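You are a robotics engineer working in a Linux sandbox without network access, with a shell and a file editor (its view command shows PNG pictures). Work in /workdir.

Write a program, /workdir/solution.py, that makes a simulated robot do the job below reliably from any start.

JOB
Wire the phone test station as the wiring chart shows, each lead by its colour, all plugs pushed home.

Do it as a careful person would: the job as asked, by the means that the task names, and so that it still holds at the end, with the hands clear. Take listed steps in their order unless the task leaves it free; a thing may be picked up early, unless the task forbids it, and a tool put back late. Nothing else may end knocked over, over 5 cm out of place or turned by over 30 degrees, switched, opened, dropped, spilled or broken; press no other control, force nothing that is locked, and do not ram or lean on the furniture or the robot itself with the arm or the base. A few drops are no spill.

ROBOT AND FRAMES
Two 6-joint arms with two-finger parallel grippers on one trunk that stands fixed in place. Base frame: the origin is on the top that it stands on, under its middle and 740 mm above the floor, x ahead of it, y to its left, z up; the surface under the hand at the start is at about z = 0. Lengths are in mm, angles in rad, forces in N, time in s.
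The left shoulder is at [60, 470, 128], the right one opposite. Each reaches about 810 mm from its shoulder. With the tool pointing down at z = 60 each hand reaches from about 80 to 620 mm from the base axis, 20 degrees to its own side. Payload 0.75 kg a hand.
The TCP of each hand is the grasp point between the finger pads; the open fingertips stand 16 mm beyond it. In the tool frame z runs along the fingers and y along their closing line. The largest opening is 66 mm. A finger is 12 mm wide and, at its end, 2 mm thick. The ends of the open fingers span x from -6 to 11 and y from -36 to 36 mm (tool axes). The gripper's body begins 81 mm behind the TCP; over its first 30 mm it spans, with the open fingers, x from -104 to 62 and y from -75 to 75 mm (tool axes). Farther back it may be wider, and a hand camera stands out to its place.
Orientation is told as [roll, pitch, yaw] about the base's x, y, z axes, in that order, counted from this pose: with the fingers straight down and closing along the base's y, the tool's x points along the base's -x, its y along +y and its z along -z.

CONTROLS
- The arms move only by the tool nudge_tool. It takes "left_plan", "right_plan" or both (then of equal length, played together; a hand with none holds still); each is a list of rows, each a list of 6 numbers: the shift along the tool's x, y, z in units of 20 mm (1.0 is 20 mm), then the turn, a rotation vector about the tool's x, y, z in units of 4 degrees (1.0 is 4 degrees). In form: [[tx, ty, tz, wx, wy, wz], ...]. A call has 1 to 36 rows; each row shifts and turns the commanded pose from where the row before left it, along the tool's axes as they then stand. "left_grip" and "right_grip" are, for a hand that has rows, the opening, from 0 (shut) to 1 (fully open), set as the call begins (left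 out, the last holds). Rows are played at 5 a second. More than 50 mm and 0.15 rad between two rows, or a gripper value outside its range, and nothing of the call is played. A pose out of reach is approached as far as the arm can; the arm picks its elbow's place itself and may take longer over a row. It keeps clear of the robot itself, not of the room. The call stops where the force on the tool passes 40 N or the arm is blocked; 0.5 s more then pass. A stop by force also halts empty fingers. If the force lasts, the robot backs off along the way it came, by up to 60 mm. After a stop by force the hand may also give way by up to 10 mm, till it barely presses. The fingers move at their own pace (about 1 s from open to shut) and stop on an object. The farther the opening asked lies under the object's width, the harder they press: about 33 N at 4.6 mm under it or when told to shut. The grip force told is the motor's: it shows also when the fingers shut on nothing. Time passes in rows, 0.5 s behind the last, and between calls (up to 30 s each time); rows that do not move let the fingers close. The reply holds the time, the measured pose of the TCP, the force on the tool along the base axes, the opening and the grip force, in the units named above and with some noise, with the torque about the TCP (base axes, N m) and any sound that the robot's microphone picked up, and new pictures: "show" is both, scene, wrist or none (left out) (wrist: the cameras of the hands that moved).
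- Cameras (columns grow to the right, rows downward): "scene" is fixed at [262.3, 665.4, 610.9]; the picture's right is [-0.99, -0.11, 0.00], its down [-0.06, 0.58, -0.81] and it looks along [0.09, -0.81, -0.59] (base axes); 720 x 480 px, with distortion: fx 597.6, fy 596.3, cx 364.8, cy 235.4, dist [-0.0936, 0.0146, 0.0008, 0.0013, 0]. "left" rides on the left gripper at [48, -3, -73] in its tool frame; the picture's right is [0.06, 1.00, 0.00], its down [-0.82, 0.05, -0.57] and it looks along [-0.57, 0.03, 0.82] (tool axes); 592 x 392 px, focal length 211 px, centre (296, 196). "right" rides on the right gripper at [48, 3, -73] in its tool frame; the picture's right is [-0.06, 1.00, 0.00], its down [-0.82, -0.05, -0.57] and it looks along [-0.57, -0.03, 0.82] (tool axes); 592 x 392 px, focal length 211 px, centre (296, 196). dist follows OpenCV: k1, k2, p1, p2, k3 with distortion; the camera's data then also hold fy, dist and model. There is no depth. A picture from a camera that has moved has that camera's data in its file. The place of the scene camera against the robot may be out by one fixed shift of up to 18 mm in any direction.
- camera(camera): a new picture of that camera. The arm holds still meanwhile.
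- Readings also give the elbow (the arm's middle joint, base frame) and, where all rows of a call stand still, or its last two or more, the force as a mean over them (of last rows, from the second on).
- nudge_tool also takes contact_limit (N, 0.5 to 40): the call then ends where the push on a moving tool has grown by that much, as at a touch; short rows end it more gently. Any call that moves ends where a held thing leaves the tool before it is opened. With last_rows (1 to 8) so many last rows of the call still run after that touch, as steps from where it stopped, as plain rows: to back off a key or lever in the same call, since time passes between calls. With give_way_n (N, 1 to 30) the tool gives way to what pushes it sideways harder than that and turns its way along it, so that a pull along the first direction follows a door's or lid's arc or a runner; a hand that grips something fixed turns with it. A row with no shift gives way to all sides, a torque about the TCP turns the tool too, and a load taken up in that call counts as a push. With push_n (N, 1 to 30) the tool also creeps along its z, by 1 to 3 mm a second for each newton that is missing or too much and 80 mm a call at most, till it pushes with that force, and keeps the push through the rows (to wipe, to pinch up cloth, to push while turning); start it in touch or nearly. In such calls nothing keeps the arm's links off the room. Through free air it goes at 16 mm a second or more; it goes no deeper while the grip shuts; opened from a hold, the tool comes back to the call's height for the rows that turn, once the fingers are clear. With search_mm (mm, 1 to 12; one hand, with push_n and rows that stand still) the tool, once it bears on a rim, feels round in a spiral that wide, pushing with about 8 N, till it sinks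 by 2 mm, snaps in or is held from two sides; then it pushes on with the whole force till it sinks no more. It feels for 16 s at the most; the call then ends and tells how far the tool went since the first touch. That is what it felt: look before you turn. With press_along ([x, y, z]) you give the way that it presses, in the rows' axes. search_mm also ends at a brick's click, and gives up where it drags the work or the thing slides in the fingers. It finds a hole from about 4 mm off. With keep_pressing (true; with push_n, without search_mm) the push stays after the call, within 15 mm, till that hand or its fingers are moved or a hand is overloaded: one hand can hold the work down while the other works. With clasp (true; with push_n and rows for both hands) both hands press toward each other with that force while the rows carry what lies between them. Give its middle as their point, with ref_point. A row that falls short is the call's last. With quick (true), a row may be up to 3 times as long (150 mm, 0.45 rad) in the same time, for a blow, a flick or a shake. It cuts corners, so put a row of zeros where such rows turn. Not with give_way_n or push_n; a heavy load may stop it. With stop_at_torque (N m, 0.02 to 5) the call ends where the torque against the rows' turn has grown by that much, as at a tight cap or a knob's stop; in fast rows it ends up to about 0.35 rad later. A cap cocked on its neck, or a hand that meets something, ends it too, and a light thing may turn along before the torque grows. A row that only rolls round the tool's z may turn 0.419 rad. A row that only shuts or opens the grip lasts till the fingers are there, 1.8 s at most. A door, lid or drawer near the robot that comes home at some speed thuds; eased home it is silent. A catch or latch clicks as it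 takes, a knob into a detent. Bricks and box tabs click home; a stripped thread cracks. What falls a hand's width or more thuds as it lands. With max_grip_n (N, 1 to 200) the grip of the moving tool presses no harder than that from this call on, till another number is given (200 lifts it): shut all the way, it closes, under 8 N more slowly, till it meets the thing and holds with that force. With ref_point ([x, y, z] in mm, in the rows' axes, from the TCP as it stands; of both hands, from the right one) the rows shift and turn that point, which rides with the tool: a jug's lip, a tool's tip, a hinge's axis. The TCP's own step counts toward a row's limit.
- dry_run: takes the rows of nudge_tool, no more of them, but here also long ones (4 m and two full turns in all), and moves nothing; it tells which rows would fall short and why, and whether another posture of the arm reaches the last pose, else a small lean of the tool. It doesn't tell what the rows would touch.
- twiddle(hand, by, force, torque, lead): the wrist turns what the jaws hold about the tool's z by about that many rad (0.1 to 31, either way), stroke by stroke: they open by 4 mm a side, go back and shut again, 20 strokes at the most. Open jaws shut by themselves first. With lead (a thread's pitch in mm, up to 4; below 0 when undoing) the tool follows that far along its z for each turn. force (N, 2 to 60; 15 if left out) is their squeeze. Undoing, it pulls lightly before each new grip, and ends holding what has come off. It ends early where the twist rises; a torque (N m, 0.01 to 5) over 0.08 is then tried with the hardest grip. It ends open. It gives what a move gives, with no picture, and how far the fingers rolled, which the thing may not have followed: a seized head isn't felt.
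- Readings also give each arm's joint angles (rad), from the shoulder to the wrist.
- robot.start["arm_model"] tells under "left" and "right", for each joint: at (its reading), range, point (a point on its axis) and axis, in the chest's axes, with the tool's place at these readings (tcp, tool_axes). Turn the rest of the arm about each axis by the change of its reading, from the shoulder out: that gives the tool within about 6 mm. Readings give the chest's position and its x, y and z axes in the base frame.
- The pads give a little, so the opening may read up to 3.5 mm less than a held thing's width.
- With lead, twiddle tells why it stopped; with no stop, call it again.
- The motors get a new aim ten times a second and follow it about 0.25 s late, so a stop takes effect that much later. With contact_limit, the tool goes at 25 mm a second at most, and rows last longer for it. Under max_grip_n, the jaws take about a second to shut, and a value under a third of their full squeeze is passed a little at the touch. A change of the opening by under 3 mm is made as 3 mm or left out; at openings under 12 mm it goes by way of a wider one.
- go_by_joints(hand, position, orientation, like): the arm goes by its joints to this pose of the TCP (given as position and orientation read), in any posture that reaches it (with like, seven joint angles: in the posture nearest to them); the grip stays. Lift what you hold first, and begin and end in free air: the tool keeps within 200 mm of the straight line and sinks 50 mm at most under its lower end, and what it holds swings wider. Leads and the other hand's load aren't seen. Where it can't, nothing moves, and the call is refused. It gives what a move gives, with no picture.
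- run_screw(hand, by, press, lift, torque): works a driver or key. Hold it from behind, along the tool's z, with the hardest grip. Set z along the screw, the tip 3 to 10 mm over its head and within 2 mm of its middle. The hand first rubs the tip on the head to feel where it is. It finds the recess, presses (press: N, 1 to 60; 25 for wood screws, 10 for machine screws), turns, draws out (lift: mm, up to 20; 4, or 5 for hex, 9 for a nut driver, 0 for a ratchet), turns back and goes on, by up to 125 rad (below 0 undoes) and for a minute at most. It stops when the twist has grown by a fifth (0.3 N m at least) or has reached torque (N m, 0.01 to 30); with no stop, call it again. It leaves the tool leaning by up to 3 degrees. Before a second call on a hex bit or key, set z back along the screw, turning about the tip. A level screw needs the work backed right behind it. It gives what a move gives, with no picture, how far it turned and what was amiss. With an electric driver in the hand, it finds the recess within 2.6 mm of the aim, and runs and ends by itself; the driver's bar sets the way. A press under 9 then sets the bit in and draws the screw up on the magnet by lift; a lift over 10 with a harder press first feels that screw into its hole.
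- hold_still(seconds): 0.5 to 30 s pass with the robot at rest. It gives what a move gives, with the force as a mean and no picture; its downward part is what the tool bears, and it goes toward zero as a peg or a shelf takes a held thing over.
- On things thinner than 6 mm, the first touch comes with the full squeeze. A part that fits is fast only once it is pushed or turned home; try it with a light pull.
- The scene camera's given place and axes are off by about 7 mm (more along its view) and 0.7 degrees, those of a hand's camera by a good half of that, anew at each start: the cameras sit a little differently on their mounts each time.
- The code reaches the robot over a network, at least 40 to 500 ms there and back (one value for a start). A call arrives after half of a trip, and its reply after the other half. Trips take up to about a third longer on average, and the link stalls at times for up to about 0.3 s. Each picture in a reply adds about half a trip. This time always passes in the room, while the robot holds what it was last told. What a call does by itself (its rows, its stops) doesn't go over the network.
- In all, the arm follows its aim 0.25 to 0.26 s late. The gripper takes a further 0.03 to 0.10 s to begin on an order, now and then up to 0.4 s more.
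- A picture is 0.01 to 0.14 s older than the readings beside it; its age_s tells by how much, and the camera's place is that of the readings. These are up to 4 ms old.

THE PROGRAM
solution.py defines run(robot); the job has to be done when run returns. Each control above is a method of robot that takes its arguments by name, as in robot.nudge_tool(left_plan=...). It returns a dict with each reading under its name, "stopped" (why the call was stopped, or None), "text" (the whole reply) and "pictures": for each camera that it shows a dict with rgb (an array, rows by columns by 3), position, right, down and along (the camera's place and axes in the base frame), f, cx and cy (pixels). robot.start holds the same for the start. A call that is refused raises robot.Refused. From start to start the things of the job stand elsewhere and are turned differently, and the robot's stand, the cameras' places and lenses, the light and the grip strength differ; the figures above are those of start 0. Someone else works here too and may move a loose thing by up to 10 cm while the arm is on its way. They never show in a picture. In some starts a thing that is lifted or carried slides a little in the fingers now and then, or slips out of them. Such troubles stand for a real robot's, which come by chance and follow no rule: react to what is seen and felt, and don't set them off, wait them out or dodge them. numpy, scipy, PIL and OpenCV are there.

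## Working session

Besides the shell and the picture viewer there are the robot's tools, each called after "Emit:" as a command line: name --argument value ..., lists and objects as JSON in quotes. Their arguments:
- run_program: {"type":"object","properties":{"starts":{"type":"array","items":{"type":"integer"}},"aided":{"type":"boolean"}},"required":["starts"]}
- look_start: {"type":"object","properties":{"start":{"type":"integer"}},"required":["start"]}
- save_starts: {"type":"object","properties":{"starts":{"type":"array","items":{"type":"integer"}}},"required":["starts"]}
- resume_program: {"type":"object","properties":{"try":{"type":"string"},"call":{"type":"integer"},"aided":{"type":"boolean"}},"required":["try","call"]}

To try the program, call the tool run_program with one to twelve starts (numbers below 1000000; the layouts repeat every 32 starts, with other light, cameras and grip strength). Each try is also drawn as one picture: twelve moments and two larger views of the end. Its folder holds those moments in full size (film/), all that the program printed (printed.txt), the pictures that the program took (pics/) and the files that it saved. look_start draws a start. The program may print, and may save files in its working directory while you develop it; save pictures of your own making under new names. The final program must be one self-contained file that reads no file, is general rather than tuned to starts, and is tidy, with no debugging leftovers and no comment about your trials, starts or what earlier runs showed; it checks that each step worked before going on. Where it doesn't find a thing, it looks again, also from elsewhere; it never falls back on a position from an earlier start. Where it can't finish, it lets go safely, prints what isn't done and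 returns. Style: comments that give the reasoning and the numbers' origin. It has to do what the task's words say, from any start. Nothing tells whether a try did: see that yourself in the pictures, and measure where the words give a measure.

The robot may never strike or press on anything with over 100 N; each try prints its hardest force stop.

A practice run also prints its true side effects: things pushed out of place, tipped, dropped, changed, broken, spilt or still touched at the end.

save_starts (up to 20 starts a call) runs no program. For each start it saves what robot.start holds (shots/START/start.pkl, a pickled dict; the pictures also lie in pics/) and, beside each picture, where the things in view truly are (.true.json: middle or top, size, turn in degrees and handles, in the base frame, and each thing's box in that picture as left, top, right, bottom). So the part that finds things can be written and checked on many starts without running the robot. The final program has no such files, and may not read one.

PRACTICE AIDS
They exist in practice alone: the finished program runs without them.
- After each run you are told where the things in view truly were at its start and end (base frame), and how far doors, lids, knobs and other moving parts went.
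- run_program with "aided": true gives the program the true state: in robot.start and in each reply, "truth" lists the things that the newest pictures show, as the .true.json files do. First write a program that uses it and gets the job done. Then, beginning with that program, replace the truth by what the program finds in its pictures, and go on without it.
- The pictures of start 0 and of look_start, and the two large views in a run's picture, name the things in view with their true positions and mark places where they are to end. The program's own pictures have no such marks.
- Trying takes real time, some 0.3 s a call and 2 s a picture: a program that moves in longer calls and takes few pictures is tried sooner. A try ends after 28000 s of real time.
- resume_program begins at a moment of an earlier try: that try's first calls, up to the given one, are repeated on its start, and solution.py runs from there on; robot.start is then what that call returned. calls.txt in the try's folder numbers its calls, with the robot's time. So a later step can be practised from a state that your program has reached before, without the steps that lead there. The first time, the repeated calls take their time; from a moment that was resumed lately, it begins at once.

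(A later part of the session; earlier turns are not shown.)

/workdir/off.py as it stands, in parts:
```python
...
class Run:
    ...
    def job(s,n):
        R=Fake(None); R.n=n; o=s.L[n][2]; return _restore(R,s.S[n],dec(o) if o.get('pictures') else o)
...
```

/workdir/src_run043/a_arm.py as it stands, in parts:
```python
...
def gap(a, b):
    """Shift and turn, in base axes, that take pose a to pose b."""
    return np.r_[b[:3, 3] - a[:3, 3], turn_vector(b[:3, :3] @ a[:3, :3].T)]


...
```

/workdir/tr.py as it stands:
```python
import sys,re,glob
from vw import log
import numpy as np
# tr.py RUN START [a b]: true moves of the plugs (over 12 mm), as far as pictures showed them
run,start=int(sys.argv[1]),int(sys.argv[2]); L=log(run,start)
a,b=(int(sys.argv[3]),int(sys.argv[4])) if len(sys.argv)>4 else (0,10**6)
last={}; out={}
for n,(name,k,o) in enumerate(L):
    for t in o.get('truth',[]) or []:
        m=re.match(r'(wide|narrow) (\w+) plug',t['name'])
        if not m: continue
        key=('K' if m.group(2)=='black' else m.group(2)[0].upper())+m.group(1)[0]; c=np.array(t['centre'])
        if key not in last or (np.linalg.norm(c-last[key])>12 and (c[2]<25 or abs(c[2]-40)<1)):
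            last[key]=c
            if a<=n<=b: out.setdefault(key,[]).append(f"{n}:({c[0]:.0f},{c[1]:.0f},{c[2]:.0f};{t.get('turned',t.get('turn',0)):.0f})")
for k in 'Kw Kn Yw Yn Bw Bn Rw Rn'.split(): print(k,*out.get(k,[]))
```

```bash
cd /workdir && python3 sm.py 043 216 | fold -w 230
```

```text
== 216 | S yellow/blue blue/yellow| 21 Y>battery c0 UNLINK| S blue/yellow| PASS blue red -238| 53 B>IN c0 P shift| 71 B>POWER c0 +| 98 R>OUT c0 +| PASS black yellow -63| 130 K>pink c2 P shift| 152 K>PHONE c4 P shift| 173 Y>READER 
c0 +| 200 Y>battery c0 +| 226 K>pink c0 +| 252 K>PHONE c13 +| 278 R>green c116 shift !283 the plug isn't where it was| 286 R>green c118 shift-CABLE w0.0 !294 the fingers are 0.0 mm apart on| 297 R>green c144 shift w0.0 !308 the fi
ngers are 0.0 mm apart on| 311 R>green c145 shift-CABLE w2.1| 324 R>green c0 +| 365 B>IN c0 !366 the plug isn't where it was| 368 B>IN c0 shift !371 the plug isn't where it was| 373 B>IN c0 shift-CABLE !375 the cable isn't where i
t was| 380 B>IN c0 shift-CABLE !382 the cable isn't where it was| 386 B>IN c0 shift-CABLE !388 the cable isn't where it was| 392 B>IN c0 shift-CABLE !394 the cable isn't where it was| 398 B>IN c0 shift !401 the plug isn't where it
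 was| 403 B>IN c0 shift-CABLE !405 the cable isn't where it was| 409 B>IN c0 shift-CABLE !411 the cable isn't where it was| 415 B>IN c0 shift-CABLE !417 the cable isn't where it was| I 424 PHONE 0.38 0.4 0| I 425 PHONE 0.48 0.3 0|
 I 428 pink 0.11 2.0 13| I 429 pink 0.08 2.4 6| I 430 pink 0.07 2.1 -5| I 431 OUT 0.85 3.2 -4 w0.0 !440 the fingers are 0.0 mm apart on| 445 B>IN c0 !446 the plug isn't where it was| 448 B>IN c0 shift !451 the plug isn't where it 
was| 453 B>IN c0 shift-CABLE !455 the cable isn't where it was| 460 B>IN c0 shift-CABLE !462 the cable isn't where it was| 466 B>IN c0 shift-CABLE !468 the cable isn't where it was| 472 B>IN c0 shift-CABLE !474 the cable isn't whe
re it was| 478 B>IN c0 shift-CABLE !480 the cable isn't where it was| 484 B>IN c0 shift !487 the plug isn't where it was| 489 B>IN c0 shift-CABLE !491 the cable isn't where it was| 495 B>IN c0 shift-CABLE !497 the cable isn't wher
e it was| I 504 PHONE 0.41 0.3 0| I 505 PHONE 0.46 0.2 0| I 508 pink 0.1 1.9 9| I 509 pink 0.11 2.4 11| I 510 pink 0.08 2.2 10| I 511 OUT 0.89 3.2 -5 w0.0 !520 the fingers are 0.0 mm apart on| 525 B>IN c0 !526 the plug isn't where
 it was| 528 B>IN c0 shift !531 the plug isn't where it was| 533 B>IN c0 shift-CABLE !535 the cable isn't where it was| 539 B>IN c0 shift-CABLE !541 the cable isn't where it was| 543 B>IN c0 shift-CABLE !545 the cable isn't where 
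it was| 549 B>IN c0 shift-CABLE !551 the cable isn't where it was| 555 B>IN c0 shift-CABLE !557 the cable isn't where it was| 561 B>IN c0 shift !564 the plug isn't where it was| 566 B>IN c0 shift-CABLE !568 the cable isn't where i
t was| 572 B>IN c0 shift-CABLE !574 the cable isn't where it was| I 581 PHONE 0.44 0.3 0| I 582 PHONE 0.46 0.2 0| I 585 pink 0.11 1.9 10| I 586 pink 0.13 2.4 5| I 587 pink 0.07 2.3 -4| I 588 OUT 0.85 3.4 -4 w0.0 !597 the fingers a
re 0.0 mm apart on| 602 B>IN c0 !603 the plug isn't where it was| 605 B>IN c0 shift !608 the plug isn't where it was| 610 B>IN c0 shift-CABLE !612 the cable isn't where it was| 617 B>IN c0 shift-CABLE !619 the cable isn't where it
 was| 623 B>IN c0 shift-CABLE !625 the cable isn't where it was| 629 B>IN c0 shift-CABLE !631 the cable isn't where it was| 635 B>IN c0 shift-CABLE !637 the cable isn't where it was| 641 B>IN c0 shift !644 the plug isn't where it 
was| 646 B>IN c0 shift-CABLE !648 the cable isn't where it was| 652 B>IN c0 shift-CABLE !654 the cable isn't where it was| I 661 PHONE 0.42 0.3 0| I 662 PHONE 0.44 0.2 0| I 665 pink 0.1 2.1 12| I 666 pink 0.1 2.4 1| I 667 pink 0.0
7 2.2 11| I 668 OUT 0.81 3.5 -5 w0.0 !677 the fingers are 0.0 mm apart on| I 680 POWER 0.0 0.2 -1| I 681 POWER 0.0 -0.5 0| 684 B>IN c0 !685 the plug isn't where it was| 687 B>IN c0 shift !690 the plug isn't where it was| 692 B>IN 
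c0 shift-CABLE !694 the cable isn't where it was| 698 B>IN c0 shift-CABLE !700 the cable isn't where it was| 704 B>IN c0 shift-CABLE !706 the cable isn't where it was| 710 B>IN c0 shift-CABLE !712 the cable isn't where it was| 716
 B>IN c0 shift-CABLE !718 the cable isn't where it was| 722 B>IN c0 shift !725 the plug isn't where it was| 727 B>IN c0 shift-CABLE !729 the cable isn't where it was| 733 B>IN c0 shift-CABLE !735 the cable isn't where it was| I 74
2 PHONE 0.41 0.3 0| I 743 PHONE 0.45 0.3 0| I 746 pink 0.11 1.9 12| I 747 pink 0.13 2.3 6| I 748 pink 0.07 2.4 9| I 749 OUT 0.82 3.5 -5 w0.0 !758 the fingers are 0.0 mm apart on| I 761 POWER 0.0 0.1 -2| I 762 POWER 0.0 -0.5 -6
```

View /workdir/runs/043_start216/film.png

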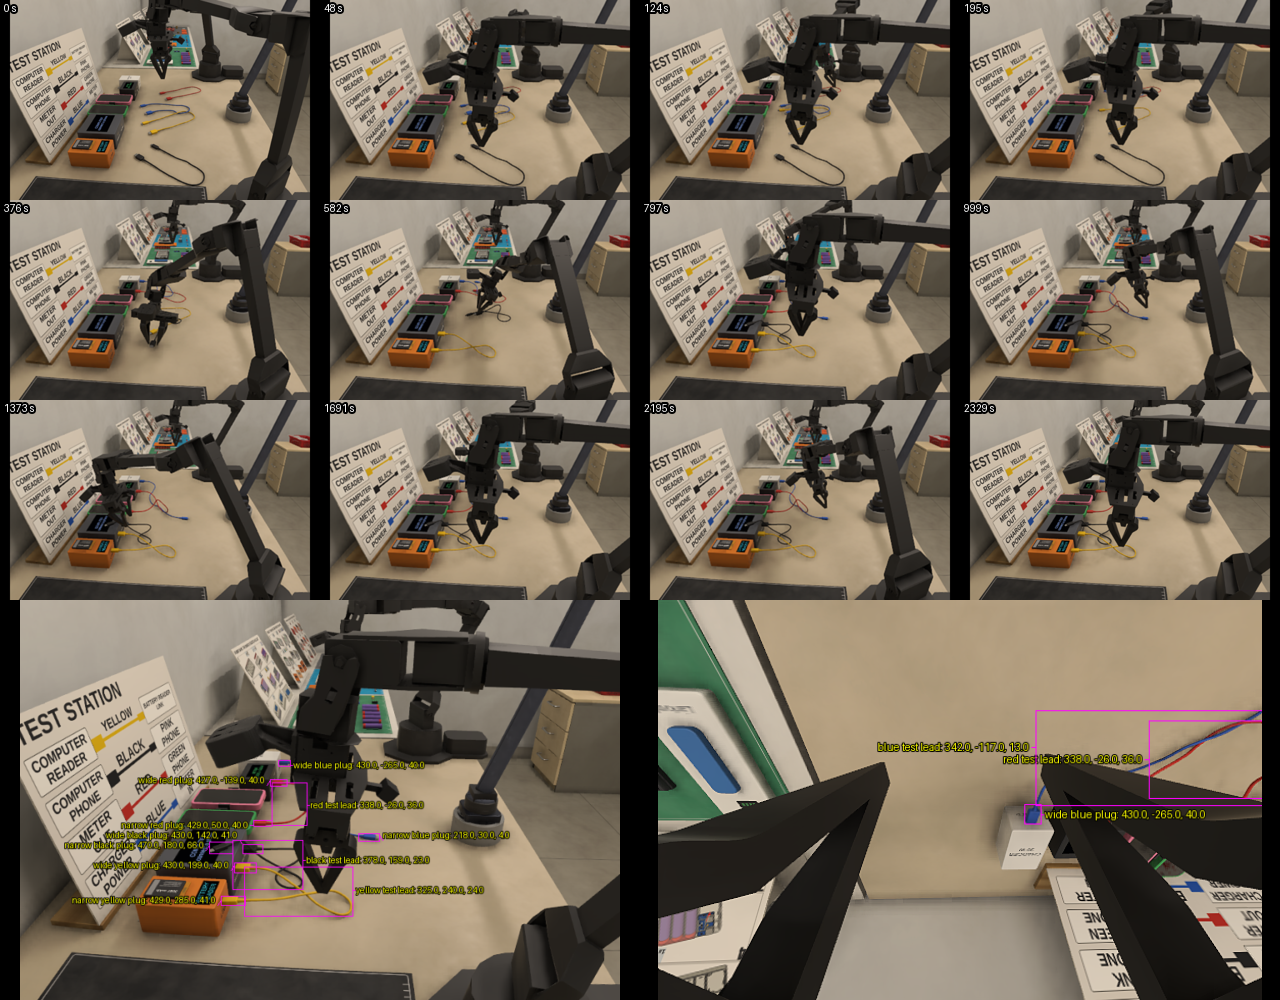

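```bash
cd /workdir && python3 tr.py 043 216 | head -120
```

```text
Kw 0:(360,270,5;0) 142:(352,233,9;0) 143:(329,199,8;0) 165:(213,-88,22;0) 167:(213,-90,8;0) 234:(227,-89,12;0) 235:(272,-68,14;0) 236:(312,-53,10;0) 237:(338,-52,10;0) 238:(354,-51,10;0) 241:(366,-50,11;0) 247:(321,-3,12;0)
Kn 0:(317,214,4;0) 143:(323,-86,18;0) 147:(326,-75,5;0) 164:(297,-79,5;0) 240:(420,-51,40;0) 248:(358,12,8;0)
Yw 0:(330,130,5;0) 188:(417,199,40;0) 209:(430,198,40;0)
Yn 0:(368,71,4;0) 34:(395,-28,18;0) 36:(395,-28,4;0) 186:(393,-16,4;0) 211:(405,285,40;0)
Bw 0:(363,-6,5;0) 63:(360,-36,15;0) 64:(371,-79,5;0) 65:(385,-102,5;0) 84:(402,-265,40;0) 85:(418,-264,40;0) 292:(430,-265,40;0)
Bn 0:(397,-67,4;0) 64:(346,-334,21;0) 66:(347,-334,6;0) 114:(358,-343,4;0) 290:(310,-327,4;0) 292:(264,-330,4;0) 296:(205,-299,6;0) 297:(194,-282,4;0) 320:(130,-229,4;0) 321:(102,-212,4;0) 322:(93,-97,13;0) 323:(103,-93,4;0) 339:(212,28,5;0)
Rw 0:(286,-143,5;0) 111:(418,-142,40;0) 318:(430,-141,40;0)
Rn 0:(321,-204,4;0) 114:(353,-223,4;0) 290:(367,-240,4;0) 317:(360,-251,4;0) 320:(271,-186,4;0) 322:(201,-194,13;0) 323:(205,-220,4;0) 341:(406,50,40;0) 343:(419,50,40;0)
```

```bash
cd /workdir && grep -n "" runs/043_start216/notes.txt | grep -v "saw\|  down \|nose\|wiggle\|push " | sed -n 1,260p | cut -c1-200
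```

```text
11:sweep 15 yellow/blue [[244.0, -17.0], [244.0, -14.0], [242.0, -15.0], [243.0, -11.0]] blue/yellow [[200.0, -28.0], [202.0, -25.0], [198.0, -24.0]]
12:   look 16 right [362.  -9.] (182, 195)
15:   look 17 right [401. -67.] (160, 167)
18:   look 19 left [330. 128.] (71, 83)
20:   look 20 left [369.  69.] (112, 124)
23:   look 21 left [371.  72.] (110, 122)
26:21 yellow battery reader LINK [371.  72.] UNLINK crossed 0 [395. -29.]
27:   hover 23 0.96 [ 0.4 -0.7 -0.1 -1.5 -1.  -0.1] (135, 161)
28:   hover 26 0.98 [-0.9 -0.4  0.1 -0.1  0.5  0.2] (24, 24)
32:   shut 31 11.4 [-0.9  0.3 -0.4] [-0.9 -0.8  3.4]
33:   free 32 168 0.0
34:sweep 48 blue/yellow [[197.0, -35.0], [196.0, -31.0]]
35:   look 49 right [ 286. -146.] (94, 98)
38:   look 50 right [ 325. -203.] (132, 150)
41:pass blue red -238
42:   look 51 right [365.  -5.] (187, 193)
45:   look 52 right [401. -67.] (164, 171)
48:   look 53 right [400. -67.] (160, 167)
51:53 blue meter IN [401. -66.] 30 merit 0.81 crossed 0 None PARK [ -inf -238.]
52:   shift grip right 0.3 [-10.   0.] 1.0 20
53:   spot [ 349. -335.] 0
54:   pull 6
55:   hover 55 0.9 [-0.2  0.1  0.1 -0.3 -0.3 -0. ] (191, 199)
56:   hover 58 0.98 [-0.6 -0.1  0.8  0.   1.1  0. ] (59, 77)
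58:   shut 61 11.4 [-0.1  0.5 -0.3] [-0.9 -0.6  3.8]
59:   free 62 171 0.0
60:   swing [396. -68. 240.] [ 377. -175.  240.] [ 359. -281.  240.]
61:   look 69 right [ 349. -335.] (44, 45)
63:   look 70 right [364.  -6.] (182, 193)
65:   look 71 right [ 389. -102.] (109, 137)
67:71 blue charger POWER [ 387. -102.] 61 merit 0.79 crossed 0 ('right', 0.5, 0.0) 
68:   pull 6
69:   hover 72 0.97 [ 0.1  0.9 -0.  -1.4  0.9 -0.2] (177, 221)
70:   hover 75 1.0 [-0.  -0.2  0.1 -0.9  1.8  0.1] (57, 82)
73:   shut 79 15.9 [ 2.5 -0.8 -0.4] [-0.2 -1.4  4.3]
74:   free 80 267 0.0
75:   swing [ 388. -108.  240.] [ 371. -171.  240.] [ 354. -233.  240.]
76:   held 82 1.0 [-0.1  0.1  0.1  0.  -2.  -0.3]
77:   socket 83 0.99 (31, 36) [0.2 0.2]
78:   socket 84 0.94 (39, 45) [ 0.  -0.2]
79:   peck (0, 0)
83:      load 88 [ 1.  -0.6 -1. ] [-8.5  0.8 -0.3] None
90:   press 95 snap [ 9.1 -0.1 -0.8] [-2.8 -0.9 -1.3] 
91:   look 98 right [ 287. -142.] (100, 104)
94:98 red meter OUT [ 283. -135.] 33 merit 0.93 crossed 0 ('right', 0.5, 0.0) 
95:   pull 6
96:   hover 99 0.95 [-0.1  0.2 -0.  -0.  -0.2 -0.2] (184, 251)
97:   hover 102 1.0 [-0.1 -0.2  0.3 -0.1  0.5  0.1] (41, 76)
100:   shut 106 15.9 [ 0.9 -0.6 -0.6] [-1.2 -3.3  8.3]
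101:   free 107 270 0.0
102:   held 108 1.0 [ 0.5  0.1  0.2  0.   0.1 -0.3]
103:   socket 109 0.91 (42, 54) [0.3 0.2]
104:   socket 110 0.88 (55, 63) [0.  0.1]
105:   peck (0, 0)
109:      load 114 [ 1.2 -0.2 -0.9] [-5.8 -0.2 -1.8] None
115:   press 120 snap [ 8.2 -0.1 -0.7] [-0.5 -1.6 -0.7] 
116:   look 124 left [331. 131.] (69, 86)
118:   look 126 right [395. -29.] (174, 188)
121:pass black yellow -63
122:   look 128 left [358. 270.] (126, 134)
125:   look 129 left [319. 213.] (93, 110)
128:   look 130 left [320. 213.] (97, 115)
132:130 black pink phone [319. 213.] -35 merit 0.8 crossed 2 None PARK [-inf -63.]
133:   shift grip left 0.3 [-10.   0.] 2.0 41
134:   spot [323. -86.] -46
135:   pull 6
136:   hover 132 0.9 [-0.  -0.5  0.1 -1.4  1.  -0. ] (168, 214)
137:   hover 135 0.77 [-1.1 -0.   0.9 -0.2  0.4 -0.2] (36, 57)
141:   shut 140 11.4 [ 2.9  4.8 -1. ] [-0.8  3.9  8.5]
142:   free 141 167 0.0
143:   swing [317. 219. 240.] [320.  97. 240.] [322. -25. 240.]
144:   look 149 right [323. -86.] (126, 131)
147:   look 151 left [361. 270.] (117, 122)
149:   look 152 left [327. 195.] (86, 95)
152:152 black computer PHONE [328. 197.] 79 merit 0.82 crossed 4 None PARK [-inf -63.]
153:   shift grip left 0.3 [-10.   0.] 5.1 41
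154:   spot [214. -90.] -23
155:   pull 6
156:   hover 154 0.87 [ 2.5 -2.7  0.  -1.  -0.2 -0.2] (10, 13)
157:   hover 157 0.8 [-0.2 -0.1 -0.2 -2.1 -0.1  0. ] (7, 7)
161:   shut 162 15.9 [-2.1  0.3 -1. ] [-1.2 -0.2  7. ]
162:   free 163 258 0.0
163:   swing [326. 193. 240.] [281.  80. 240.] [237. -33. 180.]
164:   look 170 left [214. -90.] (220, 226)
168:   look 171 left [333. 129.] (71, 93)
170:   look 172 left [400. -28.] (195, 210)
173:   look 173 left [334. 130.] (61, 81)
175:173 yellow computer READER [334. 128.] 47 merit 0.87 crossed 0 ('left', 0.5, 0.0) 
176:   pull 6
177:   hover 174 0.94 [-0.1  0.3 -0.  -1.8  0.8  0.1] (127, 142)
178:   hover 177 0.99 [ 0.1 -0.6 -0.4 -0.5  0.2  0. ] (35, 49)
182:   shut 182 15.9 [-0.7  1.1 -0.5] [-2.5  1.3  6. ]
183:   free 183 259 0.0
184:   held 184 1.0 [ 0.5 -0.1  0.2  0.  -0.7  0.2]
185:   socket 185 0.74 (42, 45) [0.1 0.1]
186:   socket 186 0.67 (65, 68) [-0.2 -0.1]
187:   peck (0, 0)
192:      load 191 [2.2 0.5 0.2] [-6.9  0.7 -0.4] None
198:   press 197 snap [ 9.4 -0.   0.1] [-2.5  2.2  0.5] 
199:   look 200 left [401. -27.] (190, 209)
201:200 yellow battery reader LINK [398. -15.] -37 merit 0.86 crossed 0 ('left', 0.5, 0.0) 
202:   pull 6
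203:   hover 201 0.91 [-0.2 -0.2  0.1 -0.1  0.3 -0.5] (177, 184)
204:   hover 204 0.97 [-0.4  0.2  0.3  0.9 -0.1  0.1] (55, 63)
206:   shut 207 11.4 [-0.8  0.7 -0.4] [-1.4  1.4  3.8]
207:   free 208 167 0.0
208:   held 209 1.0 [ 0.3  0.   0.2 -0.  -1.1 -0. ]
209:   socket 210 0.9 (34, 40) [-1.   0.5]
210:   socket 211 0.84 (41, 48) [-0.   0.3]
211:   peck (0, 0)
214:      load 214 [ 2.2 -0.8  1.2] [-9.7  1.1  2. ] None
220:   press 220 snap [ 7.6 -0.2  0.5] [-0.5  1.1  0.6] 
221:   look 223 left [225. -95.] (258, 273)
225:   look 225 right [299. -81.] (86, 89)
228:   look 226 right [298. -80.] (100, 106)
231:226 black pink phone [298. -80.] 3 merit 0.96 crossed 0 ('right', 0.5, 0.0) 
232:   pull 6
233:   hover 227 0.81 [ 0.1  0.3  0.  -0.6  0.2 -0.1] (158, 191)
234:   hover 230 0.65 [ 0.5  0.2  0.1  0.1  0.3 -0.1] (26, 39)
236:   shut 233 11.4 [ 0.6 -1.5  0. ] [-2.6 -1.8  7. ]
237:   free 234 167 0.0
238:   held 235 1.0 [-0.1  0.1 -0.3  0.   3.9 -0.3]
239:   socket 236 0.98 (45, 61) [0.3 0. ]
240:   socket 237 0.95 (58, 69) [0.2 0. ]
241:   peck (0, 0)
245:      load 241 [ 0.6 -1.   0.8] [-9.5 -3.7  1.9] None
251:   press 247 snappop [-61.9  47.8  -4.5] [-0.7  0.3  0.6] 
252:   look 251 left [222. -93.] (220, 229)
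255:   look 252 left [325.   0.] (185, 198)
258:252 black computer PHONE [325.  -1.] 15 merit 0.69 crossed 13 ('left', 0.5, 0.0) 
259:   pull 25
260:   hover 253 0.55 [-0.4  0.2  0.1  0.3  1.  -2.9] (167, 193)
261:   hover 256 0.34 [-1.7 -0.5  1.5 -1.8  1.1  1.5] (43, 63)
264:   shut 261 15.9 [ 0.6  1.  -2.1] [-0.4  0.1  2.8]
265:   free 262 257 0.0
266:   held 263 0.88 [ 2.5  0.  -0.   0.1 12.7 -0. ]
267:   socket 264 0.43 (56, 66) None
268:   socket 265 0.1 (57, 70) None
269:   peck (0, 0)
272:      load 268 [ 2.9  0.6 -0.3] [-6.   1.1 -1.8] None
278:   press 274 snap [10.6  0.3 -0.3] [-0.1  1.1 -0.9] 
279:   look 278 right [ 325. -203.] (48, 54)
281:278 red green phone [ 359. -229.] -3 merit 0.91 crossed 116 None 
282:   shift grip right 0.3 [-10.   0.] 130.2 41
283:   spot [334. -20.] 0
284:   pull 23
285:   hover 280 0.8 [ 0.   0.6 -0.  -2.2 -0.2 -0.3] (174, 184)
286:   hover 283 0.0 [-6.3 -5.7  0.   0.   0.   0. ] (38, 45)
287:SETBACK 283 the plug isn't where it was
288:   look 286 right [ 359. -229.] (82, 94)
290:286 red green phone [ 360. -229.] -3 merit 0.9 crossed 118 None 
291:   shift grip right 0.05 [-39.   0.] 253.9 41
292:   cable 287 [0.  0.5 0.  0.  0.  0. ]
294:   shut 294 0.0 [-56.2  40.6  -0.3] [-1.1 -0.9  0.7]
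295:SETBACK 294 the fingers are 0.0 mm apart on a thing 3.5 mm wide
296:   look 297 right [ 360. -229.] (73, 84)
298:297 red green phone [ 364. -248.] -23 merit 0.81 crossed 144 None 
299:   shift grip right 0.3 [-10.   0.] 120.7 41
300:   spot [335. -20.] 0
301:   pull 23
302:   hover 299 0.89 [-1.4  0.6 -0.   0.9 -0.1 -0.2] (101, 109)
303:   hover 302 0.88 [-1.5  0.1 -0.3 -0.5  1.1 -0.7] (51, 63)
305:   shut 308 0.0 [-55.   47.7  -0.2] [-0.7 -0.4  0.6]
306:SETBACK 308 the fingers are 0.0 mm apart on a thing 12 mm wide
307:   look 311 right [ 364. -248.] (83, 101)
309:311 red green phone [ 364. -248.] -23 merit 0.84 crossed 145 None 
310:   shift grip right 0.05 [-63.   1.] 256.3 41
311:   cable 312 [0. 0. 0. 0. 0. 0.]
313:   shut 319 2.1 [-55.2  38.9  -0.7] [-1.7 -0.7  1.3]
314:   drag [-48.2  26.5]
315:   look 323 right [ 313. -226.] (56, 58)
317:   look 324 right [ 207. -222.] (0, 0)
319:324 red green phone [ 208. -221.] -72 merit 0.93 crossed 0 ('left', 0.7, 0.0) 
320:   pull 6
321:   hover 326 0.99 [ 0.7  1.4  0.  -0.1  0.8 -0.7] (20, 24)
322:   hover 329 0.99 [0.  0.2 0.  0.3 0.  0.1] (12, 13)
327:   shut 337 11.4 [-2.3  0.1 -1. ] [-0.4  3.5  2.5]
328:   free 338 164 0.0
329:   held 339 1.0 [ 1.1 -0.   0.6 -0.   0.2  0. ]
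330:   socket 340 0.81 (67, 80) [0.3 0.1]
331:   socket 341 0.79 (55, 70) None
332:   peck (0, 0)
335:      load 344 [ 1.  -0.8  0. ] [-7.9  1.7  0.3] None
340:   press 349 snap [6.  0.2 0.1] [ 1.7 -0.4 -2.8] 
341:   look 353 right [ 353. -336.] (57, 60)
342:   look 354 right [ 353. -336.] (57, 58)
343:   look 355 right [ 387. -375.] (42, 42)
344:   look 356 right [ 387. -250.] (97, 117)
345:   look 357 right [ 267. -375.] (31, 32)
346:   look 358 right [ 267. -250.] (36, 39)
347:   look 359 right [ 387. -125.] (77, 86)
348:   look 360 right [ 267. -125.] (20, 22)
349:   look 361 right [ 147. -375.] (0, 0)
350:   look 362 right [ 147. -250.] (0, 0)
351:   look 363 right [387.  -0.] (198, 217)
352:   look 364 right [267.  -0.] (10, 11)
354:   look 365 right [219.  30.] (0, 0)
356:365 blue meter IN [222.  29.] 172 merit 0.71 crossed 0 ('right', 0.5, 0.0) 
357:   pull 6
358:   hover 366 0.0 [15.8 12.  -0.   0.   0.   0. ] (0, 0)
359:SETBACK 366 the plug isn't where it was
360:   look 368 left [222.  29.] (38, 41)
362:368 blue meter IN [218.  30.] 172 merit 0.8 crossed 0 ('right', 0.5, 0.0) 
363:   shift grip right 0.3 [-10.   0.] 151.0 41
364:   spot [ 289. -125.] 0
365:   pull 6
366:   hover 371 0.0 [15.9 11.8  0.   0.   0.   0. ] (0, 0)
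367:SETBACK 371 the plug isn't where it was
368:   look 373 left [218.  30.] (40, 44)
370:373 blue meter IN [218.  30.] 172 merit 0.81 crossed 0 ('right', 0.5, 0.0) 
371:   shift grip right 0.05 [-39.  -0.] 253.9 41
372:SETBACK 375 the cable isn't where it was
373:   look 380 left [218.  30.] (39, 45)
375:380 blue meter IN [218.  30.] 172 merit 0.81 crossed 0 ('right', 0.5, 0.0) 
376:   shift grip right 0.05 [-55.   2.] 255.5 41
377:SETBACK 382 the cable isn't where it was
378:   look 386 left [218.  30.] (44, 48)
380:386 blue meter IN [218.  30.] 172 merit 0.79 crossed 0 ('right', 0.5, 0.0) 
381:   shift grip right 0.05 [-70.   7.] 257.0 41
382:SETBACK 388 the cable isn't where it was
383:   look 392 left [218.  30.] (43, 47)
385:392 blue meter IN [218.  30.] 172 merit 0.79 crossed 0 ('right', 0.5, 0.0) 
386:   shift grip right 0.05 [-113.   43.] 293.0 41
387:SETBACK 394 the cable isn't where it was
388:   look 398 left [218.  30.] (42, 46)
390:398 blue meter IN [218.  30.] 172 merit 0.81 crossed 0 ('right', 0.5, 0.0) 
391:   shift grip right 0.3 [-10.   0.] 301.0 41
392:   spot [ 289. -125.] 0
393:   pull 6
394:   hover 401 0.0 [15.8 11.9  0.   0.   0.   0. ] (0, 0)
395:SETBACK 401 the plug isn't where it was
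396:   look 403 left [218.  30.] (41, 45)
398:403 blue meter IN [218.  29.] 172 merit 0.81 crossed 0 ('right', 0.5, 0.0) 
399:   shift grip right 0.05 [-102.   31.] 335.5 41
400:SETBACK 405 the cable isn't where it was
401:   look 409 left [218.  29.] (41, 45)
403:409 blue meter IN [218.  30.] 172 merit 0.8 crossed 0 ('right', 0.5, 0.0) 
404:   shift grip right 0.05 [-84.  15.] 333.2 41
405:SETBACK 411 the cable isn't where it was
406:   look 415 left [218.  30.] (42, 46)
408:415 blue meter IN [218.  30.] 172 merit 0.81 crossed 0 ('right', 0.5, 0.0) 
409:   shift grip right 0.05 [-122.   56.] 345.9 41
410:SETBACK 417 the cable isn't where it was
411:inspect 421 battery reader LINK 0.72 0.7 0 1.0 (111, 135)
412:inspect 422 computer READER 0.95 0.9 -1 1.0 (76, 99)
413:inspect 423 computer PHONE 0.64 0.6 0 0.9723308 (93, 130)
414:inspect 424 computer PHONE 0.38 0.4 0 0.9802005 (70, 102)
415:inspect 425 computer PHONE 0.48 0.3 0 0.9840113 (81, 109)
416:inspect 426 green phone 0.89 1.0 0 1.0 (179, 202)
417:inspect 428 pink phone 0.11 2.0 13 0.7220819 (178, 196)
418:inspect 429 pink phone 0.08 2.4 6 0.62658584 (200, 207)
419:inspect 430 pink phone 0.07 2.1 -5 0.76482236 (192, 202)
420:inspect 431 meter OUT 0.85 3.2 -4 0.9957073 (100, 119)
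421:   hover 432 0.57 [ 0.5 -0.2 -0.   0.1  1.4 -1.1] (173, 201)
422:   hover 435 0.0 [-6.5 -5.4  0.   0.   0.   0. ] (84, 101)
423:   shut 440 0.0 [-57.   45.6  -9.8] [-1.2 -1.8  0.3]
424:SETBACK 440 the fingers are 0.0 mm apart on a thing 16.5 mm wide
425:inspect 443 charger POWER 0.73 0.2 -2 1.0 (101, 118)
426:   look 444 right [ 336. -189.] (58, 62)
428:   look 445 right [218.  32.] (0, 0)
```

```bash
cd /workdir && sed -n 240,252p runs/043_start216/notes.txt | cut -c1-250; cat lg.py; python3 lg.py 043 216 240 250 | cut -c1-400
```

```text
   socket 237 0.95 (58, 69) [0.2 0. ]
   peck (0, 0)
      nose [-3.1  0.4 -1.2] [-2.7 -1.6  1.7]
      nose [-2.6  1.1 -0. ] [-2.  -2.  -0.1]
      nose [-2.5 -0.7  0.3] [-1.6 -2.5  0.9]
      load 241 [ 0.6 -1.   0.8] [-9.5 -3.7  1.9] None
      wiggle [ 1.9 -0.3 -0.2] [-8.1 -1.2  0.6] None
      push 9 [ 2.8 -0.3 -0.4] [-9.7 -1.9  0.8]  None
      push 13 [ 3.2 -0.1 -0.4] [-14.1  -0.9  -0.2]  None
      push 17 [ 6.2  0.  -0.3] [-12.3   2.1  -4.5] snap None
      push 23 [ 7.2  0.1 -0.8] [-22.3   1.   -2.3] snap None
   press 247 snappop [-61.9  47.8  -4.5] [-0.7  0.3  0.6] 
   look 251 left [222. -93.] (220, 229)
import sys
from off import *
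# lg.py RUN START a b : calls a..b with true tool pose
run,start,a,b=map(int,sys.argv[1:5]); R=Run(run,start)
np.set_printoptions(suppress=True,precision=1,linewidth=220)
for n in range(a,b+1):
    name,k,o=R.L[n]
    if n not in R.S: break
    J=R.job(n); side=[s for s in('left','right') if s+'_plan' in k]
    H=[h for h in J.hands if h.side==(side[0] if side else k.get('camera',J.busy.side))][0]; T=J.world.tool(H)
    tip=apply(T,TIP_NEAR*[1,0,1])
    print(n,H.side[0],len(k.get(H.side+'_plan',[])),'g',k.get(H.side+'_grip') and round(66*k[H.side+'_grip']),'tip',tip,'hd',round(np.degrees(heading_of(T))),'lean',round(float(np.arccos(-T[2,2])),2),'F',o[H.side+'_contact_force'],'w',o[H.side+'_gripper_width'],o[H.side+'_grip_force'],'P' if o.get('pictures') else '',o.get('heard',''),(o['stopped'] or '')[:110])
240 r 7 g None tip [422.3 -50.7  36.2] hd 0 lean 0.59 F [-1.6, -2.5, 0.9] w 11.4 33.2   
241 r 9 g None tip [425.4 -51.   36.8] hd 0 lean 0.58 F [-9.5, -3.7, 1.9] w 11.4 32.7   
242 r 15 g None tip [426.7 -50.2  35.8] hd 0 lean 0.58 F [-8.1, -1.2, 0.6] w 11.4 33.0   
243 r 4 g None tip [427.6 -50.3  35.6] hd 0 lean 0.58 F [-9.7, -1.9, 0.8] w 11.4 33.2   
244 r 4 g None tip [428.  -50.1  35.6] hd 0 lean 0.58 F [-14.1, -0.9, -0.2] w 11.4 32.9   
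245 r 4 g None tip [431.  -50.   35.6] hd 0 lean 0.58 F [-12.3, 2.1, -4.5] w 11.4 32.8  snap 
246 r 4 g None tip [432.  -49.9  35.1] hd 1 lean 0.58 F [-22.3, 1.0, -2.3] w 11.4 33.2   
247 r 5 g None tip [362.7  -4.6  32.4] hd 7 lean 0.54 F [-0.7, 0.3, 0.6] w 11.4 32.8  pop 
248 r 3 g 23 tip [362.6  -5.2  31.7] hd 6 lean 0.53 F [-0.4, -0.2, 0.3] w 23.4 0.0   
249 r 6 g None tip [286.6  27.7  78.2] hd 12 lean 0.48 F [0.6, 0.5, -1.0] w 23.4 0.0   
250 r 15 g None tip [ 257.7 -391.9  198.9] hd 6 lean 0.06 F [-0.4, 0.1, -1.0] w 23.4 0.1   
```

```bash
cd /workdir && cat off.py | head -70; cat > q1.py <<'E'
from off import *
R=Run(43,216)
np.set_printoptions(suppress=True,precision=3,linewidth=220)
for n in range(232,251):
    J=R.job(n); H=J.hands[1]
    name,k,o=R.L[n]
    print(n,'sag',H.sag,'aim-pose',(gap(H.pose,H.aim)*[1,1,1,57,57,57]).round(1),'q',H.q, 'told',np.array(o['right_joint angles'])[H.JOINTS])
print(R.L[247][1]); print(R.L[247][2]['text'])
E
python3 q1.py
```

```text
import glob
exec(''.join(open(f).read() for f in sorted(glob.glob('/workdir/src/[a-y]_*.py'))))
from vw import log,pic,up,lab,crop,montage,load
import time
note=print
np.set_printoptions(suppress=True,precision=2,linewidth=220)
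class Fake:
    def __init__(s,o): s.start=o
def dec(o):
    o=dict(o);o['pictures']={c:{**p,'rgb':cv2.imdecode(p['rgb'],1)} for c,p in o['pictures'].items()};return o
def base(view,z): return cv2.resize(np.uint8(np.clip(view.rgb,0,1.4)**.7*200*(0.6+0.4*view.free[...,None])),None,fx=z,fy=z,interpolation=cv2.INTER_CUBIC)
def draw(W,hand,view,z=2,im=None):
    im=base(view,z);p=W.match(view,W.camera(hand),W.devices(),2)[0]
    for u in view.project(apply(invert(W.camera(hand))@W.station,p)): dot(im,u,z)
    return im
def dot(im,u,z,c=(255,0,255),r=1.0): cv2.circle(im,tuple(int(v) for v in np.round(((u+.5)*z-.5)*16)),int(16*r),c,-1,cv2.LINE_AA,4)
class Replay:
    """plays a logged run back to the program, whatever it asks for"""
    Refused=RuntimeError
    def __init__(s,L): s.L=L;s.n=0;s.start=dec(L[0][2])
    def __getattr__(s,name):
        def f(**k):
            s.n+=1
            if s.n>=len(s.L): raise StopIteration
            assert s.L[s.n][0]==name,(s.n,name,s.L[s.n][0])
            o=s.L[s.n][2]
            return dec(o) if o.get('pictures') else o
        return f
def deg(g): return np.r_[g[:3], np.degrees(g[3:])]
import pickle
exec('def _restore'+open('/workdir/dev.py').read().split('def _restore')[1].split('def _getattr')[0])
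def states(run,start):
    out={}
    with open(glob.glob(f'/workdir/runs/{run:03d}_start{start}')[0]+'/states.pk','rb') as f:
        while True:
            try: n,s=pickle.load(f); out[n]=s
            except EOFError: return out
class Run:
    def __init__(s,run,start): s.L=log(run,start); s.S=states(run,start)
    def job(s,n):
        R=Fake(None); R.n=n; o=s.L[n][2]; return _restore(R,s.S[n],dec(o) if o.get('pictures') else o)
    def sight(s,n):
        J=s.job(n); H=[h for h in J.hands if h.side in s.L[n][2]['pictures']][0]
        return J,H,Sight(H.view(),J.world.camera(H),J.world.devices())
def outl(im,S,plug,z,c=(255,0,255)):
    for u in plug.outline(S.view,S.into@plug.pose)[1]: dot(im,u,z,c)
def grey(a,z): return cv2.resize(np.uint8(np.clip(a,0,1)*255)[...,None].repeat(3,2),None,fx=z,fy=z,interpolation=cv2.INTER_NEAREST)
232 sag [-0.004 -0.003  0.008  0.006 -0.013 -0.003] aim-pose [ 0.3 -4.  -7.6 -0.3  0.8 -0.2] q [ 1.216  0.397  1.842 -0.651  0.813  1.685] told [ 1.216  0.398  1.841 -0.649  0.813  1.684]
233 sag [-0.004 -0.003  0.008  0.006 -0.013 -0.003] aim-pose [-0.1 -3.3 -7.4 -0.3  0.8 -0.2] q [ 1.215  0.396  1.845 -0.652  0.811  1.685] told [ 1.215  0.396  1.845 -0.653  0.812  1.684]
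234 sag [-0.003 -0.005  0.005  0.007 -0.01  -0.008] aim-pose [-1.4  3.8  7.   1.1  0.   0.8] q [ 1.227  0.291  1.803 -0.577  0.938  1.587] told [ 1.227  0.291  1.803 -0.576  0.937  1.587]
235 sag [ 0.     0.     0.005  0.007 -0.01  -0.007] aim-pose [-0.5 -1.7 -6.2 -0.6  0.7 -0. ] q [ 1.     0.544  1.343 -0.074  1.198  1.101] told [ 1.     0.543  1.342 -0.075  1.199  1.101]
236 sag [-0.001  0.     0.007 -0.003 -0.01   0.005] aim-pose [-1.7 -1.2 -4.4 -0.  -0.1  0.1] q [ 1.098  0.524  1.524 -0.636  0.926  1.507] told [ 1.098  0.524  1.525 -0.637  0.925  1.508]
237 sag [-0.003 -0.003  0.007 -0.001 -0.011  0.001] aim-pose [ 3.6 -1.2 -2.   0.1 -0.1  0.1] q [ 1.057  0.559  1.462 -0.641  0.93   1.48 ] told [ 1.058  0.559  1.461 -0.641  0.93   1.48 ]
238 sag [-0.003 -0.004  0.005  0.001 -0.011 -0.005] aim-pose [ 3.1 -1.  -1.8 -0.1  0.2  0.1] q [ 1.029  0.579  1.424 -0.63   0.923  1.446] told [ 1.03   0.579  1.422 -0.628  0.923  1.445]
239 sag [-0.003 -0.003  0.003  0.    -0.005 -0.   ] aim-pose [ 2.7 -1.2 -2.1 -0.   0.1 -0.3] q [ 1.027  0.578  1.422 -0.625  0.921  1.431] told [ 1.028  0.579  1.421 -0.625  0.923  1.431]
240 sag [-0.003 -0.003  0.003  0.003 -0.007 -0.002] aim-pose [ 2.8 -0.6 -2.4  0.2  0.3 -0.1] q [ 1.029  0.579  1.42  -0.631  0.933  1.44 ] told [ 1.028  0.578  1.421 -0.63   0.932  1.438]
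241 sag [-0.003 -0.003  0.003  0.003 -0.007 -0.002] aim-pose [ 18.  -11.7   0.4   0.1  -0.9  -1.5] q [ 1.022  0.583  1.408 -0.621  0.936  1.425] told [ 1.021  0.583  1.407 -0.62   0.937  1.424]
242 sag [-0.003 -0.003  0.003  0.003 -0.007 -0.002] aim-pose [ 16.7 -12.5   1.5   0.1  -0.9  -1.3] q [ 1.02   0.59   1.399 -0.619  0.94   1.425] told [ 1.019  0.59   1.4   -0.62   0.937  1.424]
243 sag [-0.003 -0.003  0.003  0.003 -0.007 -0.002] aim-pose [ 26.4 -18.5   3.4  -0.1  -1.4  -2.3] q [ 1.018  0.59   1.401 -0.618  0.933  1.42 ] told [ 1.018  0.59   1.4   -0.62   0.934  1.421]
244 sag [-0.003 -0.003  0.003  0.003 -0.007 -0.002] aim-pose [ 37.4 -26.9   5.7  -0.1  -2.   -3.3] q [ 1.017  0.59   1.399 -0.618  0.933  1.418] told [ 1.018  0.592  1.398 -0.62   0.934  1.419]
245 sag [-0.003 -0.003  0.003  0.003 -0.007 -0.002] aim-pose [ 45.3 -35.4   8.1  -0.5  -2.4  -4.4] q [ 1.012  0.593  1.396 -0.618  0.926  1.414] told [ 1.012  0.593  1.396 -0.62   0.925  1.415]
246 sag [-0.003 -0.003  0.003  0.003 -0.007 -0.002] aim-pose [ 62.5 -49.2  12.2  -0.6  -3.3  -6. ] q [ 1.01   0.596  1.393 -0.617  0.925  1.41 ] told [ 1.011  0.597  1.391 -0.618  0.927  1.41 ]
247 sag [-0.003 -0.003  0.003  0.003 -0.007 -0.002] aim-pose [ 68.6 -45.1   3.1  -1.   -2.7  -6. ] q [ 1.145  0.588  1.399 -0.557  0.932  1.411] told [ 1.145  0.588  1.396 -0.557  0.934  1.41 ]
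248 sag [-0.003 -0.003  0.003  0.003 -0.007 -0.002] aim-pose [ 68.7 -44.5   3.8  -0.9  -2.9  -5.8] q [ 1.144  0.589  1.399 -0.554  0.934  1.411] told [ 1.143  0.588  1.398 -0.555  0.935  1.41 ]
249 sag [-0.003 -0.003  0.003  0.003 -0.007 -0.002] aim-pose [ 68.6 -30.9  14.7   1.1  -3.3  -5.7] q [ 1.28   0.524  1.328 -0.451  1.074  1.331] told [ 1.281  0.525  1.326 -0.452  1.075  1.332]
250 sag [-0.003 -0.003  0.003  0.003 -0.007 -0.002] aim-pose [ 23.1 -28.4   8.6  -1.2  -3.7  -6. ] q [ 0.34  -0.507  2.098  0.035  1.499  0.313] told [ 0.34  -0.506  2.098  0.035  1.499  0.311]
{'right_plan': [[0.7942724713681912, 0.46747049862902407, -0.37978128160556823, -0.2361536188581092, 0.22939836255051835, -0.28713662159803643], [0.790598429712577, 0.48944895975092517, -0.3592006214561806, -0.2361536188581091, 0.2293983625505188, -0.2871366215980365], [0.786156037728506, 0.5110043089545496, -0.3383260680063856, -0.2361536188581093, 0.22939836255051954, -0.2871366215980369], [0.7809494270931736, 0.5321164985391984, -0.31717703577811707, -0.23615361885810898, 0.229398362550518, -0.2871366215980364], [0.0, 0.0, 0.0, 0.0, 0.0, 0.0]]}
t: 559.8
left_position: [284.4, 422.8, 220.7]
left_orientation: [-0.007, -0.098, 0.002]
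left_contact_force: [0.2, -0.5, -0.1]
left_moment: [0.01, 0.01, -0.01]
left_gripper_width: 65.7
left_grip_force: 0.1
left_joint angles: [0.22, -0.494, 0.0, 2.068, -0.016, 1.473, 0.222]
left_elbow: [-27.8, 490.1, 420.0]
right_position: [362.3, -9.4, 51.0]
right_orientation: [0.07, -0.524, 0.002]
right_contact_force: [-0.7, 0.3, 0.6]
right_moment: [-0.03, 0.0, -0.01]
right_gripper_width: 11.4
right_grip_force: 32.8
right_joint angles: [1.145, 0.588, 0.0, 1.396, -0.557, 0.934, 1.41]
right_elbow: [149.0, -273.0, 345.0]
right joints allow a turn about the tool's z of: [1.571, -4.363]
chest position: [0.0, 0.0, 128.0]
chest axes: [[1.0, 0.0, 0.0], [0.0, 1.0, 0.0], [0.0, 0.0, 1.0]]
heard: pop
```

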